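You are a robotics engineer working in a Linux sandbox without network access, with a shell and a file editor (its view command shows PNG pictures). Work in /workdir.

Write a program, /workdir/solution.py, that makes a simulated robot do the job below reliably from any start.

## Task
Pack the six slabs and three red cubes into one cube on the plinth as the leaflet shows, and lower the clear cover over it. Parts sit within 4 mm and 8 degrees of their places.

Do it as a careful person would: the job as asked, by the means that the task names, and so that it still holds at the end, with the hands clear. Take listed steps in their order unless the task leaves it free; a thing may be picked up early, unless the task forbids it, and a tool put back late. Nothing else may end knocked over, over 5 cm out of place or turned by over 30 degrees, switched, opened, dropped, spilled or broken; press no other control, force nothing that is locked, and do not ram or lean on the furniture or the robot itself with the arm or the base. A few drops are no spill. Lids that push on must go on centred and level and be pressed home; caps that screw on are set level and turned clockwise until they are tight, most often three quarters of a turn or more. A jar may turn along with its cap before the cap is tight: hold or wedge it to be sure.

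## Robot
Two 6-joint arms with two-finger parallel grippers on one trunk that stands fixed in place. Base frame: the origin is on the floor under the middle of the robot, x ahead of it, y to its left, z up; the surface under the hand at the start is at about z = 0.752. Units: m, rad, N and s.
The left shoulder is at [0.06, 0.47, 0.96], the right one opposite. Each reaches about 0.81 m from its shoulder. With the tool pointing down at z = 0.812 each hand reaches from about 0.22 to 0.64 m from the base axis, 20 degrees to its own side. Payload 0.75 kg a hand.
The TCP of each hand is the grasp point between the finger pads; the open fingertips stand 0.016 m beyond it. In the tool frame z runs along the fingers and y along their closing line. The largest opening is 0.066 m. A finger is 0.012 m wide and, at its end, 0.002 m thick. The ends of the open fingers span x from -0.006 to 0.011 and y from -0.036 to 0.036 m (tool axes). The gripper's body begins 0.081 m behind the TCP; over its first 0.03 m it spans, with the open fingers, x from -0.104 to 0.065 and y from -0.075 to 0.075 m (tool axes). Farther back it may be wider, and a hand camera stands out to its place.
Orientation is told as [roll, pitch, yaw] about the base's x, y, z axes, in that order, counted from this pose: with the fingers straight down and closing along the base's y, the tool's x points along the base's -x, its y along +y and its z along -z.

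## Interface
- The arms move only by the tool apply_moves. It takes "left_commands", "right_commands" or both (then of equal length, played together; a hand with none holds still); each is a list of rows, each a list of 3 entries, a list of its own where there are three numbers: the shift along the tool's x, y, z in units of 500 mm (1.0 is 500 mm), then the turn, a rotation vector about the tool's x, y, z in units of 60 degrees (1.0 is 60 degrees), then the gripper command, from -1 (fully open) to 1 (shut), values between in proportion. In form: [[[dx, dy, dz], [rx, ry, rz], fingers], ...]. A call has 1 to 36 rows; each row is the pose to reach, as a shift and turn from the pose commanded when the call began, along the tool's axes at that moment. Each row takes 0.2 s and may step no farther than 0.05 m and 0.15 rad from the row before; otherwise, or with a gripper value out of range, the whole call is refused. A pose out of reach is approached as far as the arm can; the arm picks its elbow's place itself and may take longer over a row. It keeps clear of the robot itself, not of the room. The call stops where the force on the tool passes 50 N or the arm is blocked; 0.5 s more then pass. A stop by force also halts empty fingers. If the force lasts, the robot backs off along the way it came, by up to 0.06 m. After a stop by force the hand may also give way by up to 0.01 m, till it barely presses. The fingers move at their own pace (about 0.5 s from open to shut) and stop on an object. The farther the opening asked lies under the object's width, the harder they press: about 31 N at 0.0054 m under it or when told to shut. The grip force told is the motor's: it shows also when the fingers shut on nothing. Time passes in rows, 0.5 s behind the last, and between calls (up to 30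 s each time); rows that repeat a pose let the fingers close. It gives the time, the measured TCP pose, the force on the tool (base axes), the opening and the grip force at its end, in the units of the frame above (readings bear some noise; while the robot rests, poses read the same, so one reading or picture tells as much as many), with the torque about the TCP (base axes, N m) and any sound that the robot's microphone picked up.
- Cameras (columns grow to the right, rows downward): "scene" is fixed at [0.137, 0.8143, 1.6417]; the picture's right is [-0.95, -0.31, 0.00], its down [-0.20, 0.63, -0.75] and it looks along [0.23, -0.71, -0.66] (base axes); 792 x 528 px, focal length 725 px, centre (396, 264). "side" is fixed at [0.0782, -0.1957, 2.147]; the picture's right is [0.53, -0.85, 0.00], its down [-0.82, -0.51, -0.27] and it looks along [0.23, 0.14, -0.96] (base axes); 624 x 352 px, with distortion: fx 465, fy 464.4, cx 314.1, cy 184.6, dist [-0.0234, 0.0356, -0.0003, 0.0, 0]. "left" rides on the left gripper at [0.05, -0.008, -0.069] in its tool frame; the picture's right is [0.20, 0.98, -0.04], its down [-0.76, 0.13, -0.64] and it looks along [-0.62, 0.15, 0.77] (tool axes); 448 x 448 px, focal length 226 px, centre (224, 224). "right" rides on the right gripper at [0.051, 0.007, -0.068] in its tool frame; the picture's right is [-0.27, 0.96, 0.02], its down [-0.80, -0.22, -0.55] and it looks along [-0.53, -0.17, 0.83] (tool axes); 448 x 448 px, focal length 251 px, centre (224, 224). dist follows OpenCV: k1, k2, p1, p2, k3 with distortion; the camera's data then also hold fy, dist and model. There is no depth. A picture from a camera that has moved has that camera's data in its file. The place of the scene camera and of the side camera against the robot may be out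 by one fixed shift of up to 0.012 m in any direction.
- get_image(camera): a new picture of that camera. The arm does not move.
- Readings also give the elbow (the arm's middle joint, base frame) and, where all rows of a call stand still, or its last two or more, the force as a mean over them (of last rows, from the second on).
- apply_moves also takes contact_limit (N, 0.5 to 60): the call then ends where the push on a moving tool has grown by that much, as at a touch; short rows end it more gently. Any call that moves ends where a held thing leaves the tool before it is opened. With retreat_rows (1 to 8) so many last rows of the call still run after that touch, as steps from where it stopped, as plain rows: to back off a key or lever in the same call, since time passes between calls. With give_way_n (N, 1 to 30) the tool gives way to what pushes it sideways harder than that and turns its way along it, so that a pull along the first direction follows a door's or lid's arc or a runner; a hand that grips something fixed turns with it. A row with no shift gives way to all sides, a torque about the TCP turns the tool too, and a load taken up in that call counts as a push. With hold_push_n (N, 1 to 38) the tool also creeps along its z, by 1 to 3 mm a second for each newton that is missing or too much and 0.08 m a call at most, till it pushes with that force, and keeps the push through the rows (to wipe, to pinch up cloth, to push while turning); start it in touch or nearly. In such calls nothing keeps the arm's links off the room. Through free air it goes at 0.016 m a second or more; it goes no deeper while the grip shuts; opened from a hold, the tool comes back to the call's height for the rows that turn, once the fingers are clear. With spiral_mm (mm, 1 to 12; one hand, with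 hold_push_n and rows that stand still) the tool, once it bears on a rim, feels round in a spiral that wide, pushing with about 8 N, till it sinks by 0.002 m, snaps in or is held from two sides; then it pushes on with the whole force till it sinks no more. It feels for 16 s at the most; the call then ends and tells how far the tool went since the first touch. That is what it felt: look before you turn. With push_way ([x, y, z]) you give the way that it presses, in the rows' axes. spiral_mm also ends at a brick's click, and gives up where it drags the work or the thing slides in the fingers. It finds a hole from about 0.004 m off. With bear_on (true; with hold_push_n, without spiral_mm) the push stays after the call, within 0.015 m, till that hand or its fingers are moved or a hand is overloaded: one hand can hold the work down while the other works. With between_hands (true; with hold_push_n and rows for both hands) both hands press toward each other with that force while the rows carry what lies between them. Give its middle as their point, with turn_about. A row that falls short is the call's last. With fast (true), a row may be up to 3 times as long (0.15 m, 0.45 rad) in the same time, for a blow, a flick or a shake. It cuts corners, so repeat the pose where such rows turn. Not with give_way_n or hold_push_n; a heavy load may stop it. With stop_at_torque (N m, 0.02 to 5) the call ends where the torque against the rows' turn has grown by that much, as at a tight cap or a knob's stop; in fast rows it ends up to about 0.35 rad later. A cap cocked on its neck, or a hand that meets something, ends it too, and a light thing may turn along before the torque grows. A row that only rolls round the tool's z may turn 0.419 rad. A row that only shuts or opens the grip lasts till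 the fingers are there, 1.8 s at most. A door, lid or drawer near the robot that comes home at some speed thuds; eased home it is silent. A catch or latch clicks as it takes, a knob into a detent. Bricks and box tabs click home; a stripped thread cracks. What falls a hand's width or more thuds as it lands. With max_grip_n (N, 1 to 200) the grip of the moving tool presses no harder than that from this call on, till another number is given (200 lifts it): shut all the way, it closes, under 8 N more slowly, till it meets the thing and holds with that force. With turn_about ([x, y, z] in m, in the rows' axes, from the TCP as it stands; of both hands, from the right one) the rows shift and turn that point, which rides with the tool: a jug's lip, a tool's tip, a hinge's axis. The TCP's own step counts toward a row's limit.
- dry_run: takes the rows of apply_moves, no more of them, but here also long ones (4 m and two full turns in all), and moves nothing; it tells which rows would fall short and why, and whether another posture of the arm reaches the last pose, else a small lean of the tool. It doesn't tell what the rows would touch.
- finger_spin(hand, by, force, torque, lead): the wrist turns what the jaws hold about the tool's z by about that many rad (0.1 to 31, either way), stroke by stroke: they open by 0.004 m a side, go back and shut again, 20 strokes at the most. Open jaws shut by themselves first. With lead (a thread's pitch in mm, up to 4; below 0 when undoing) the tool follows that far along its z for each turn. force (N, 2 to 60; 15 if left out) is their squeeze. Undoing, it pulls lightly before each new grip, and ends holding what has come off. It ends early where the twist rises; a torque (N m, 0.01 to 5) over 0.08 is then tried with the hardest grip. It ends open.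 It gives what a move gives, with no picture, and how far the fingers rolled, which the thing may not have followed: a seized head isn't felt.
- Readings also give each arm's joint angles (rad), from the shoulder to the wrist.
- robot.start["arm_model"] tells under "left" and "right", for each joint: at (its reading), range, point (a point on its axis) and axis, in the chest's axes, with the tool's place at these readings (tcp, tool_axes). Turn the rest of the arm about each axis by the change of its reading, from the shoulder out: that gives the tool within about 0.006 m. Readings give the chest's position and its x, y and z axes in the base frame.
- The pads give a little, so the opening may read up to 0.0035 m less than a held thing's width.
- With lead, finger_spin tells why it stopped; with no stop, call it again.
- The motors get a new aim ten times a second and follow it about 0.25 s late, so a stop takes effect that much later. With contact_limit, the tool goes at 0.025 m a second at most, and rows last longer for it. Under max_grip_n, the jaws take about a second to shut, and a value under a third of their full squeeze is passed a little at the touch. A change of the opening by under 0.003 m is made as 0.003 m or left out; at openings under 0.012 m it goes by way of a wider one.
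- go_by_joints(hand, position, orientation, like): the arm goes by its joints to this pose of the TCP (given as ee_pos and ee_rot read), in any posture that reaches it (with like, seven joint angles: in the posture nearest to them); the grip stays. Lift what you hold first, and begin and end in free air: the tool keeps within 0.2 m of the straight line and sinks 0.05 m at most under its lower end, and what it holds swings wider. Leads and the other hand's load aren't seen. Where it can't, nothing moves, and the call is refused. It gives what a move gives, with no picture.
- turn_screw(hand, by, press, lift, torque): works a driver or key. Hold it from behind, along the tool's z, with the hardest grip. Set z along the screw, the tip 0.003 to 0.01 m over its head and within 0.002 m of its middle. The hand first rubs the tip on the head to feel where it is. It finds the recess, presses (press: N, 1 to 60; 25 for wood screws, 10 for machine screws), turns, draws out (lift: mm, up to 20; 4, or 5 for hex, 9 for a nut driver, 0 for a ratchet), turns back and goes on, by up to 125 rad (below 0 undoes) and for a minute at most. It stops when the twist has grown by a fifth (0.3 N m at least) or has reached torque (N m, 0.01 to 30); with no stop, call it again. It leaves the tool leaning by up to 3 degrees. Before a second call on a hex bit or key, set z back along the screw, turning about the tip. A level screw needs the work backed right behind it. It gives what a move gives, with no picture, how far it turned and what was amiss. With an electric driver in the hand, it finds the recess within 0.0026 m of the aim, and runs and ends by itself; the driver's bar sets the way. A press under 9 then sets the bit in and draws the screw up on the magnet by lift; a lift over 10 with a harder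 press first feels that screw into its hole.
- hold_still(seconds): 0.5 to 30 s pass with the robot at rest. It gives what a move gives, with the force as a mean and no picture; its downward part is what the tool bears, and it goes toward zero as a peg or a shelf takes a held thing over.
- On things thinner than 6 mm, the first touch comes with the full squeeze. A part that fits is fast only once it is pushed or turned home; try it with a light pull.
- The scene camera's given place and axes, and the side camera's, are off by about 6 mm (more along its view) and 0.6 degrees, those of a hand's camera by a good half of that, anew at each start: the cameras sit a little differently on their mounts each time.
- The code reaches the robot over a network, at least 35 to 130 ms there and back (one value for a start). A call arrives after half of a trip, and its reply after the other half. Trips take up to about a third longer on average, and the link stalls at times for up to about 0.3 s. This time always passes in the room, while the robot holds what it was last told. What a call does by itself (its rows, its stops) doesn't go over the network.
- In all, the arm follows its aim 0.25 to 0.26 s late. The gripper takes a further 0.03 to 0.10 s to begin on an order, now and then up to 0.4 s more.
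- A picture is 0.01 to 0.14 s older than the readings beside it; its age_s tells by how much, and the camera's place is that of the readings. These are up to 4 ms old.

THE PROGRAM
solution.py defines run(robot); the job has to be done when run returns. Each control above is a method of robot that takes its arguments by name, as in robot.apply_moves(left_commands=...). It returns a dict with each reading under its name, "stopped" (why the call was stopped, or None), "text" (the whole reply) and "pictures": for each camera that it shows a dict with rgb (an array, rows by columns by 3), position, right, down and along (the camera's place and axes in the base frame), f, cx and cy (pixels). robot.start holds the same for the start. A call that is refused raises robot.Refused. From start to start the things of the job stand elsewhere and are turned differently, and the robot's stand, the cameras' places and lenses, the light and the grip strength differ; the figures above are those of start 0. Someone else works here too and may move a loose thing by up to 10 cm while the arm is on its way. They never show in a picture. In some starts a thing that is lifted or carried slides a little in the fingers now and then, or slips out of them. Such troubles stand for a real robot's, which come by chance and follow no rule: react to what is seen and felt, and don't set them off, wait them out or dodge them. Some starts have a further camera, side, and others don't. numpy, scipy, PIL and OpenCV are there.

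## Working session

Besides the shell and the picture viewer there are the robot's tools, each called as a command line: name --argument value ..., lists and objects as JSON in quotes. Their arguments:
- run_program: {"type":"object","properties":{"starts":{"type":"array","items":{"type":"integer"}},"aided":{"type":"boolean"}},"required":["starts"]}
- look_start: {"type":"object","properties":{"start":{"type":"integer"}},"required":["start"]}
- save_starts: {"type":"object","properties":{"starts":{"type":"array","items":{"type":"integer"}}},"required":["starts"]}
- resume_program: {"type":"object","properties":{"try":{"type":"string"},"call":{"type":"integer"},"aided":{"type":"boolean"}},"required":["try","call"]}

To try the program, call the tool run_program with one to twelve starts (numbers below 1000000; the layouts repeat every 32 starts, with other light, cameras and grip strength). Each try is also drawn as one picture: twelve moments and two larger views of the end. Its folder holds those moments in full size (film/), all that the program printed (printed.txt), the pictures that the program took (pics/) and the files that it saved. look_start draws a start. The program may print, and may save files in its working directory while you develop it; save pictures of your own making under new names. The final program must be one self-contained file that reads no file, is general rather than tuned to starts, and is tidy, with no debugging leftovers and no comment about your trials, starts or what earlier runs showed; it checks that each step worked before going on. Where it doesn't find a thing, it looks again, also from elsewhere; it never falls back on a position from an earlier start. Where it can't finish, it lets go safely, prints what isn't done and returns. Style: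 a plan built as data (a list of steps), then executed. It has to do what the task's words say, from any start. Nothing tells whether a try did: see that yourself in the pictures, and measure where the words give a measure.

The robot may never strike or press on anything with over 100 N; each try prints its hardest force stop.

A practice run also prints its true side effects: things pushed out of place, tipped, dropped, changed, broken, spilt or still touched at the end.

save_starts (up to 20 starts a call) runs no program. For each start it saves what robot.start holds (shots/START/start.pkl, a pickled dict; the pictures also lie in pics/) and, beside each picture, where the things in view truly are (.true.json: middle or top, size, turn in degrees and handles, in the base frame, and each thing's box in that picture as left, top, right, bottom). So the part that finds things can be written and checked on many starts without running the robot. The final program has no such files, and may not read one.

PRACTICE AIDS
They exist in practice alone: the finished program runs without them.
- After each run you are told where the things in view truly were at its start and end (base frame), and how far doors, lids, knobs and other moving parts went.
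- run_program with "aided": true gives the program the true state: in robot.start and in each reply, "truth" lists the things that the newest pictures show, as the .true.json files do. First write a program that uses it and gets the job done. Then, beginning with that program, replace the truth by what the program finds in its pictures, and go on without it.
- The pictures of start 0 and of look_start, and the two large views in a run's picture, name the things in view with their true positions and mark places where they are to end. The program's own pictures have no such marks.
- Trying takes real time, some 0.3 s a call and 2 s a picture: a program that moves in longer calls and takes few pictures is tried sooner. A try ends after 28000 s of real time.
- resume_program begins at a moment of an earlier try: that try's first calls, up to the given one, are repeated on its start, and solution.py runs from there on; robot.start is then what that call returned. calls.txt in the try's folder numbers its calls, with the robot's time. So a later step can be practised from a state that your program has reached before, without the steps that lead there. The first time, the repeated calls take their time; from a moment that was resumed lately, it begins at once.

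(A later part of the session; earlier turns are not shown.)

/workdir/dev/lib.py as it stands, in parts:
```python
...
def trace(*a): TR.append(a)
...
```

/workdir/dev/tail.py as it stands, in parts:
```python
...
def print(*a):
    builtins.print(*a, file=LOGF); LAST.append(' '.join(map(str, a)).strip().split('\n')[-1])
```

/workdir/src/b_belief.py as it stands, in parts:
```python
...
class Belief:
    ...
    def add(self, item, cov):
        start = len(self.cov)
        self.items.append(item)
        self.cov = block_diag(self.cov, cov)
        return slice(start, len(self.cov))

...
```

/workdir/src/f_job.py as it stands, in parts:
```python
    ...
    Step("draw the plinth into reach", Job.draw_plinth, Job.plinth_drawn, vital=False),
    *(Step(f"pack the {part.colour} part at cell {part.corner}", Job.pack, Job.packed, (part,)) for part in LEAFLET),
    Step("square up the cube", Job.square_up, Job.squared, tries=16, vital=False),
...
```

run_program --starts '[320,321,323,325,327,329,331,334]' --aided true

```text
start 320: the program ran to its end; ended at 1014 s after 794 calls; force stops 0; side effects: none; picture: runs/030_start320/film.png
truly, at the start (base frame, m): cube puzzle plinth middle [0.483, -0.007, 0.764], turned -95.0 degrees; cream slab middle [0.491, -0.121, 0.773], turned -77.0 degrees; red cube middle [0.435, 0.195, 0.775], turned 65.0 degrees; red cube middle [0.431, 0.13, 0.775], turned -50.0 degrees; green slab middle [0.608, 0.157, 0.787], turned -92.0 degrees; blue slab middle [0.505, 0.229, 0.787], turned 69.0 degrees; cream slab middle [0.424, -0.233, 0.775], turned 77.0 degrees; green slab middle [0.591, 0.075, 0.787], turned 173.0 degrees; blue slab middle [0.433, 0.257, 0.787], turned 52.0 degrees; red cube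 middle [0.607, 0.213, 0.775], turned 166.0 degrees; clear cover middle [0.519, -0.256, 0.815], turned 85.0 degrees; purple parts board middle [0.485, -0.214, 0.758], turned -92.0 degrees; purple parts board middle [0.515, 0.165, 0.758], turned -101.0 degrees; ell-shaped cube piece middle [0.505, 0.33, 0.763], turned -46.0 degrees; cherry puzzle frame middle [0.555, -0.409, 0.789], turned -8.0 degrees; upper cherry bar middle [0.554, -0.413, 0.777], turned 37.0 degrees
truly, at the end (base frame, m): cube puzzle plinth middle [0.465, 0.004, 0.764], turned -95.0 degrees; cream slab middle [0.454, 0.016, 0.834], turned -5.0 degrees; red cube middle [0.465, 0.004, 0.809], turned -95.0 degrees; red cube middle [0.439, -0.019, 0.785], turned -95.0 degrees; green slab middle [0.48, 0.027, 0.797], turned 175.0 degrees; blue slab middle [0.489, -0.011, 0.822], turned 175.0 degrees; cream slab middle [0.476, -0.01, 0.785], turned -95.0 degrees; green slab middle [0.451, -0.02, 0.822], turned 175.0 degrees; blue slab middle [0.442, 0.018, 0.797], turned 175.0 degrees; red cube middle [0.492, 0.026, 0.834], turned 175.0 degrees; clear cover middle [0.464, 0.004, 0.828], turned -5.0 degrees; small corner cube piece middle [0.473, 0.406, 0.763], turned -59.0 degrees; zigzag cube piece middle [0.488, 0.51, 0.763], turned -148.0 degrees; ell-shaped cube piece middle [0.505, 0.33, 0.763], turned -46.0 degrees; cherry puzzle frame middle [0.555, -0.409, 0.789], turned -8.0 degrees; teal small triangle middle [0.471, 0.603, 0.766], turned -81.0 degrees
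done 278 385MB The cube is packed and covered.

start 321: the program ran to its end; ended at 1119 s after 885 calls; force stops 0; side effects: none; picture: runs/030_start321/film.png
truly, at the start (base frame, m): cube puzzle plinth middle [0.482, -0.02, 0.761], turned 168.0 degrees; cream slab middle [0.437, -0.171, 0.772], turned -108.0 degrees; red cube middle [0.417, 0.141, 0.772], turned 27.0 degrees; red cube middle [0.392, 0.18, 0.761], turned -53.0 degrees; green slab middle [0.448, 0.209, 0.784], turned -40.0 degrees; blue slab middle [0.581, 0.243, 0.784], turned -143.0 degrees; cream slab middle [0.368, -0.283, 0.766], turned 136.0 degrees; green slab middle [0.551, 0.199, 0.784], turned 154.0 degrees; blue slab middle [0.502, 0.175, 0.784], turned -95.0 degrees; red cube middle [0.487, 0.105, 0.772], turned -83.0 degrees; clear cover middle [0.505, -0.207, 0.809], turned -109.0 degrees; purple parts board middle [0.487, -0.207, 0.755], turned -112.0 degrees; cherry puzzle frame middle [0.511, -0.398, 0.784], turned -9.0 degrees; purple parts board middle [0.503, 0.175, 0.755], turned -99.0 degrees; upper cherry bar middle [0.511, -0.402, 0.773], turned 36.0 degrees; lower cherry bar middle [0.51, -0.402, 0.773], turned -54.0 degrees
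truly, at the end (base frame, m): cube puzzle plinth middle [0.475, -0.014, 0.761], turned 168.0 degrees; cream slab middle [0.484, -0.029, 0.78], turned 78.0 degrees; red cube middle [0.476, -0.015, 0.803], turned -102.0 degrees; red cube middle [0.503, 0.002, 0.826], turned 78.0 degrees; green slab middle [0.46, -0.036, 0.815], turned 168.0 degrees; blue slab middle [0.455, 0.001, 0.792], turned -12.0 degrees; cream slab middle [0.467, -0.002, 0.826], turned -12.0 degrees; green slab middle [0.492, 0.005, 0.792], turned 168.0 degrees; blue slab middle [0.496, -0.032, 0.815], turned -12.0 degrees; red cube middle [0.448, -0.033, 0.78], turned 78.0 degrees; clear cover middle [0.475, -0.015, 0.821], turned -103.0 degrees; small corner cube piece middle [0.445, 0.427, 0.759], turned -122.0 degrees; ell-shaped cube piece middle [0.454, 0.342, 0.769], turned -116.0 degrees; zigzag cube piece middle [0.457, 0.513, 0.759], turned -94.0 degrees; cherry puzzle frame middle [0.511, -0.398, 0.784], turned -9.0 degrees; code card middle [0.439, -0.556, 0.75], turned -84.0 degrees
truly, parts that move: sliding lid of the secret box slides from 0 (shut) to 66 (open) mm: 0 at the start, 0 to 0 on the way, 0 at the end
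done 307 436MB The cube is packed and covered.

start 323: the program ran to its end; ended at 1113 s after 844 calls; force stops 0; side effects: none; picture: runs/030_start323/film.png
truly, at the start (base frame, m): cube puzzle plinth middle [0.408, -0.04, 0.754], turned -165.0 degrees; cream slab middle [0.432, -0.18, 0.765], turned 8.0 degrees; red cube middle [0.473, 0.054, 0.758], turned 150.0 degrees; red cube middle [0.427, 0.2, 0.765], turned 101.0 degrees; green slab middle [0.486, 0.16, 0.777], turned -165.0 degrees; blue slab middle [0.478, 0.215, 0.777], turned 15.0 degrees; cream slab middle [0.406, -0.259, 0.765], turned -58.0 degrees; green slab middle [0.582, 0.136, 0.777], turned 151.0 degrees; blue slab middle [0.561, 0.212, 0.777], turned -119.0 degrees; red cube middle [0.526, 0.119, 0.765], turned -152.0 degrees; clear cover middle [0.539, -0.259, 0.805], turned 39.0 degrees; purple parts board middle [0.506, 0.161, 0.747], turned -88.0 degrees; ell-shaped cube piece middle [0.464, 0.307, 0.751], turned -85.0 degrees; purple parts board middle [0.475, -0.223, 0.747], turned -94.0 degrees; left-screw cube piece middle [0.56, 0.298, 0.76], turned 95.0 degrees; small corner cube piece middle [0.442, 0.385, 0.751], turned -83.0 degrees
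truly, at the end (base frame, m): cube puzzle plinth middle [0.372, -0.053, 0.754], turned -165.0 degrees; cream slab middle [0.388, -0.062, 0.775], turned -165.0 degrees; red cube middle [0.373, -0.054, 0.8], turned -165.0 degrees; red cube middle [0.356, -0.084, 0.775], turned -75.0 degrees; green slab middle [0.378, -0.026, 0.787], turned 15.0 degrees; blue slab middle [0.4, -0.059, 0.812], turned -165.0 degrees; cream slab middle [0.358, -0.045, 0.825], turned 105.0 degrees; green slab middle [0.368, -0.081, 0.812], turned 15.0 degrees; blue slab middle [0.345, -0.048, 0.787], turned 15.0 degrees; red cube middle [0.39, -0.023, 0.825], turned 15.0 degrees; clear cover middle [0.373, -0.053, 0.819], turned -74.0 degrees; small corner cube piece middle [0.442, 0.385, 0.751], turned -83.0 degrees; zigzag cube piece middle [0.458, 0.481, 0.751], turned -99.0 degrees; ell-shaped cube piece middle [0.464, 0.307, 0.751], turned -85.0 degrees; cherry puzzle frame middle [0.547, -0.424, 0.778], turned -7.0 degrees; teal small triangle middle [0.442, 0.585, 0.745], turned -81.0 degrees
done 291 427MB The cube is packed and covered.

start 325: the program ran to its end; ended at 1546 s after 1150 calls; force stops 0; side effects: none; picture: runs/030_start325/film.png
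truly, at the start (base frame, m): cube puzzle plinth middle [0.491, -0.054, 0.755], turned -13.0 degrees; cream slab middle [0.387, -0.199, 0.766], turned 81.0 degrees; red cube middle [0.387, 0.15, 0.766], turned -161.0 degrees; red cube middle [0.369, 0.097, 0.766], turned -58.0 degrees; green slab middle [0.553, 0.113, 0.777], turned 53.0 degrees; blue slab middle [0.455, 0.183, 0.777], turned -67.0 degrees; cream slab middle [0.387, -0.29, 0.766], turned 117.0 degrees; green slab middle [0.524, 0.042, 0.777], turned -24.0 degrees; blue slab middle [0.451, 0.123, 0.777], turned 5.0 degrees; red cube middle [0.452, 0.064, 0.766], turned 131.0 degrees; clear cover middle [0.511, -0.191, 0.803], turned 124.0 degrees; purple parts board middle [0.464, -0.239, 0.749], turned -91.0 degrees; purple parts board middle [0.468, 0.116, 0.749], turned -101.0 degrees; ell-shaped cube piece middle [0.42, 0.288, 0.763], turned -98.0 degrees; left-screw cube piece middle [0.492, 0.269, 0.762], turned 161.0 degrees; small corner cube piece middle [0.38, 0.378, 0.753], turned -103.0 degrees
truly, at the end (base frame, m): cube puzzle plinth middle [0.491, -0.053, 0.755], turned -13.0 degrees; cream slab middle [0.499, -0.067, 0.774], turned -103.0 degrees; red cube middle [0.49, -0.053, 0.797], turned -103.0 degrees; red cube middle [0.463, -0.071, 0.774], turned 77.0 degrees; green slab middle [0.506, -0.034, 0.785], turned -13.0 degrees; blue slab middle [0.471, -0.037, 0.785], turned 167.0 degrees; cream slab middle [0.481, -0.04, 0.819], turned -104.0 degrees; green slab middle [0.473, -0.073, 0.808], turned 167.0 degrees; blue slab middle [0.509, -0.07, 0.808], turned 167.0 degrees; red cube middle [0.517, -0.037, 0.819], turned 167.0 degrees; clear cover middle [0.489, -0.053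, 0.814], turned -13.0 degrees; zigzag cube piece middle [0.392, 0.443, 0.754], turned -45.0 degrees; ell-shaped cube piece middle [0.42, 0.288, 0.763], turned -98.0 degrees; cherry puzzle frame middle [0.515, -0.445, 0.779], turned -5.0 degrees; upper cherry bar middle [0.515, -0.449, 0.768], turned 40.0 degrees; lower cherry bar middle [0.515, -0.45, 0.768], turned -50.0 degrees
done 420 546MB The cube is packed and covered.

start 327: the program ran to its end; ended at 1109 s after 898 calls; force stops 0; side effects: none; picture: runs/030_start327/film.png
truly, at the start (base frame, m): cube puzzle plinth middle [0.465, 0.023, 0.756], turned -68.0 degrees; cream slab middle [0.431, -0.14, 0.767], turned 7.0 degrees; red cube middle [0.419, 0.287, 0.767], turned 43.0 degrees; red cube middle [0.449, 0.215, 0.767], turned -66.0 degrees; green slab middle [0.597, 0.279, 0.78], turned 56.0 degrees; blue slab middle [0.595, 0.145, 0.78], turned -179.0 degrees; cream slab middle [0.425, -0.221, 0.767], turned -26.0 degrees; green slab middle [0.499, 0.29, 0.78], turned 90.0 degrees; blue slab middle [0.501, 0.228, 0.78], turned -66.0 degrees; red cube middle [0.581, 0.222, 0.767], turned 50.0 degrees; clear cover middle [0.56, -0.157, 0.808], turned -164.0 degrees; purple parts board middle [0.505, -0.166, 0.748], turned -72.0 degrees; purple parts board middle [0.503, 0.228, 0.748], turned -88.0 degrees; cherry puzzle frame middle [0.538, -0.357, 0.779], turned -7.0 degrees; upper cherry bar middle [0.537, -0.361, 0.767], turned 38.0 degrees; lower cherry bar middle [0.537, -0.362, 0.767], turned -52.0 degrees
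truly, at the end (base frame, m): cube puzzle plinth middle [0.446, 0.01, 0.756], turned -68.0 degrees; cream slab middle [0.431, 0.018, 0.829], turned 22.0 degrees; red cube middle [0.447, 0.01, 0.803], turned -68.0 degrees; red cube middle [0.433, -0.023, 0.777], turned 112.0 degrees; green slab middle [0.45, 0.039, 0.79], turned -158.0 degrees; blue slab middle [0.477, 0.008, 0.816], turned -158.0 degrees; cream slab middle [0.464, 0.003, 0.777], turned 22.0 degrees; green slab middle [0.446, -0.018, 0.816], turned 22.0 degrees; blue slab middle [0.419, 0.012, 0.79], turned -158.0 degrees; red cube middle [0.462, 0.044, 0.829], turned -68.0 degrees; clear cover middle [0.447, 0.011, 0.823], turned -158.0 degrees; small corner cube piece middle [0.439, 0.464, 0.752], turned -80.0 degrees; ell-shaped cube piece middle [0.463, 0.391, 0.753], turned -46.0 degrees; zigzag cube piece middle [0.447, 0.547, 0.753], turned -98.0 degrees; code card middle [0.471, -0.518, 0.744], turned -82.0 degrees; cherry puzzle frame middle [0.538, -0.357, 0.779], turned -7.0 degrees
done 332 477MB The cube is packed and covered.

start 329: the program ran to its end; ended at 1400 s after 1018 calls; force stops 0; side effects: none; picture: runs/030_start329/film.png
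truly, at the start (base frame, m): cube puzzle plinth middle [0.492, -0.04, 0.768], turned -86.0 degrees; cream slab middle [0.505, -0.188, 0.779], turned -179.0 degrees; red cube middle [0.462, 0.203, 0.779], turned -68.0 degrees; red cube middle [0.43, 0.176, 0.779], turned 99.0 degrees; green slab middle [0.566, 0.185, 0.791], turned 3.0 degrees; blue slab middle [0.512, 0.209, 0.791], turned -16.0 degrees; cream slab middle [0.428, -0.304, 0.779], turned 166.0 degrees; green slab middle [0.519, 0.144, 0.791], turned -15.0 degrees; blue slab middle [0.585, 0.13, 0.791], turned -158.0 degrees; red cube middle [0.508, 0.104, 0.779], turned 84.0 degrees; clear cover middle [0.524, -0.282, 0.816], turned -116.0 degrees; purple parts board middle [0.508, 0.149, 0.762], turned -96.0 degrees; ell-shaped cube piece middle [0.475, 0.31, 0.766], turned -111.0 degrees; purple parts board middle [0.499, -0.236, 0.762], turned -89.0 degrees; left-screw cube piece middle [0.553, 0.287, 0.776], turned 121.0 degrees; small corner cube piece middle [0.445, 0.394, 0.767], turned -54.0 degrees
truly, at the end (base frame, m): cube puzzle plinth middle [0.493, -0.043, 0.768], turned -86.0 degrees; cream slab middle [0.506, -0.054, 0.787], turned 4.0 degrees; red cube middle [0.494, -0.044, 0.81], turned 94.0 degrees; red cube middle [0.515, -0.019, 0.833], turned -86.0 degrees; green slab middle [0.484, -0.068, 0.822], turned 4.0 degrees; blue slab middle [0.47, -0.034, 0.799], turned -176.0 degrees; cream slab middle [0.482, -0.033, 0.833], turned 4.0 degrees; green slab middle [0.504, -0.02, 0.799], turned 4.0 degrees; blue slab middle [0.518, -0.053, 0.822], turned -176.0 degrees; red cube middle [0.473, -0.068, 0.787], turned -176.0 degrees; clear cover middle [0.493, -0.043, 0.828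], turned 94.0 degrees; small corner cube piece middle [0.445, 0.394, 0.767], turned -54.0 degrees; zigzag cube piece middle [0.459, 0.485, 0.766], turned 86.0 degrees; ell-shaped cube piece middle [0.475, 0.31, 0.766], turned -111.0 degrees; cherry puzzle frame middle [0.537, -0.426, 0.793], turned -8.0 degrees; upper cherry bar middle [0.536, -0.43, 0.782], turned 37.0 degrees
done 359 488MB The cube is packed and covered.

start 331: the program ran to its end; ended at 3385 s after 1972 calls; force stops 0; side effects: none; picture: runs/030_start331/film.png
truly, at the start (base frame, m): cube puzzle plinth middle [0.506, 0.101, 0.765], turned -178.0 degrees; cream slab middle [0.494, -0.011, 0.775], turned -13.0 degrees; red cube middle [0.548, 0.328, 0.775], turned -160.0 degrees; red cube middle [0.417, 0.39, 0.765], turned 28.0 degrees; green slab middle [0.501, 0.316, 0.787], turned 151.0 degrees; blue slab middle [0.596, 0.241, 0.787], turned 146.0 degrees; cream slab middle [0.404, -0.141, 0.775], turned 11.0 degrees; green slab middle [0.438, 0.306, 0.787], turned -106.0 degrees; blue slab middle [0.587, 0.297, 0.787], turned -25.0 degrees; red cube middle [0.501, 0.222, 0.775], turned 113.0 degrees; clear cover middle [0.548, -0.122, 0.812], turned 164.0 degrees; purple parts board middle [0.513, -0.099, 0.758], turned -107.0 degrees; purple parts board middle [0.514, 0.288, 0.758], turned -104.0 degrees; cherry puzzle frame middle [0.546, -0.277, 0.788], turned -7.0 degrees; upper cherry bar middle [0.546, -0.28, 0.777], turned 38.0 degrees; lower cherry bar middle [0.546, -0.281, 0.777], turned -52.0 degrees
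truly, at the end (base frame, m): cube puzzle plinth middle [0.351, 0.016, 0.765], turned -176.0 degrees; cream slab middle [0.356, 0.106, 0.765], turned -2.0 degrees; red cube middle [0.548, 0.327, 0.775], turned -160.0 degrees; red cube middle [0.352, 0.014, 0.807], turned -173.0 degrees; green slab middle [0.361, 0.04, 0.796], turned 3.0 degrees; blue slab middle [0.596, 0.241, 0.787], turned 146.0 degrees; cream slab middle [0.364, 0.005, 0.784], turned 4.0 degrees; green slab middle [0.303, 0.184, 0.776], turned 1.0 degrees; blue slab middle [0.327, 0.026, 0.796], turned 4.0 degrees; red cube middle [0.33, -0.009, 0.784], turned -86.0 degrees; clear cover middle [0.548, -0.122, 0.812], turned 164.0 degrees; code card middle [0.48, -0.437, 0.754], turned -82.0 degrees; timer dial middle [0.484, -0.587, 0.801], turned to 0.0 degrees (shut 0.0, open 355.0); purple parts board middle [0.514, 0.288, 0.758], turned -104.0 degrees; timer middle [0.484, -0.587, 0.77], turned -105.0 degrees; cherry puzzle frame middle [0.546, -0.277, 0.788], turned -7.0 degrees
truly, parts that move: timer dial turns from 0 (shut) to 355 (open) degrees: 0 at the start, 0 to 0 on the way, 0 at the end; sliding lid of the secret box slides from 0 (shut) to 66 (open) mm: 0 at the start, 0 to 0 on the way, 0 at the end; left code dial turns from 0 (shut) to 135 (open) degrees: -0 at the start, -0 to -0 on the way, -0 at the end
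done 601 764MB KeyboardInterrupt: dev cut

start 334: the program ran to its end; ended at 1967 s after 1569 calls; force stops 0; side effects: none; picture: runs/030_start334/film.png
truly, at the start (base frame, m): cube puzzle plinth middle [0.41, 0.03, 0.753], turned 36.0 degrees; cream slab middle [0.452, -0.122, 0.763], turned -107.0 degrees; red cube middle [0.369, 0.186, 0.753], turned 67.0 degrees; red cube middle [0.535, 0.161, 0.763], turned 97.0 degrees; green slab middle [0.533, 0.273, 0.776], turned 91.0 degrees; blue slab middle [0.474, 0.182, 0.776], turned 46.0 degrees; cream slab middle [0.509, -0.205, 0.763], turned 39.0 degrees; green slab middle [0.493, 0.28, 0.776], turned 92.0 degrees; blue slab middle [0.574, 0.2, 0.776], turned 70.0 degrees; red cube middle [0.394, 0.254, 0.763], turned 49.0 degrees; clear cover middle [0.551, -0.092, 0.803], turned -73.0 degrees; purple parts board middle [0.511, -0.141, 0.745], turned -76.0 degrees; purple parts board middle [0.485, 0.232, 0.745], turned -90.0 degrees
truly, at the end (base frame, m): cube puzzle plinth middle [0.394, 0.047, 0.753], turned 36.0 degrees; cream slab middle [0.379, 0.049, 0.824], turned 36.0 degrees; red cube middle [0.401, 0.082, 0.824], turned -54.0 degrees; red cube middle [0.395, 0.047, 0.799], turned -54.0 degrees; green slab middle [0.401, 0.019, 0.811], turned 36.0 degrees; blue slab middle [0.368, 0.043, 0.786], turned -144.0 degrees; cream slab middle [0.412, 0.045, 0.774], turned -54.0 degrees; green slab middle [0.39, 0.075, 0.786], turned -144.0 degrees; blue slab middle [0.423, 0.052, 0.811], turned 36.0 degrees; red cube middle [0.39, 0.013, 0.774], turned 126.0 degrees; clear cover middle [0.395, 0.048, 0.818], turned 36.0 degrees; small corner cube piece middle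 [0.389, 0.476, 0.759], turned -76.0 degrees; zigzag cube piece middle [0.389, 0.563, 0.75], turned -94.0 degrees; left-screw cube piece middle [0.498, 0.372, 0.759], turned 26.0 degrees; code card middle [0.497, -0.497, 0.741], turned -78.0 degrees; tee-shaped cube piece middle [0.471, 0.583, 0.75], turned -16.0 degrees
done 591 736MB The cube is packed and covered.
```

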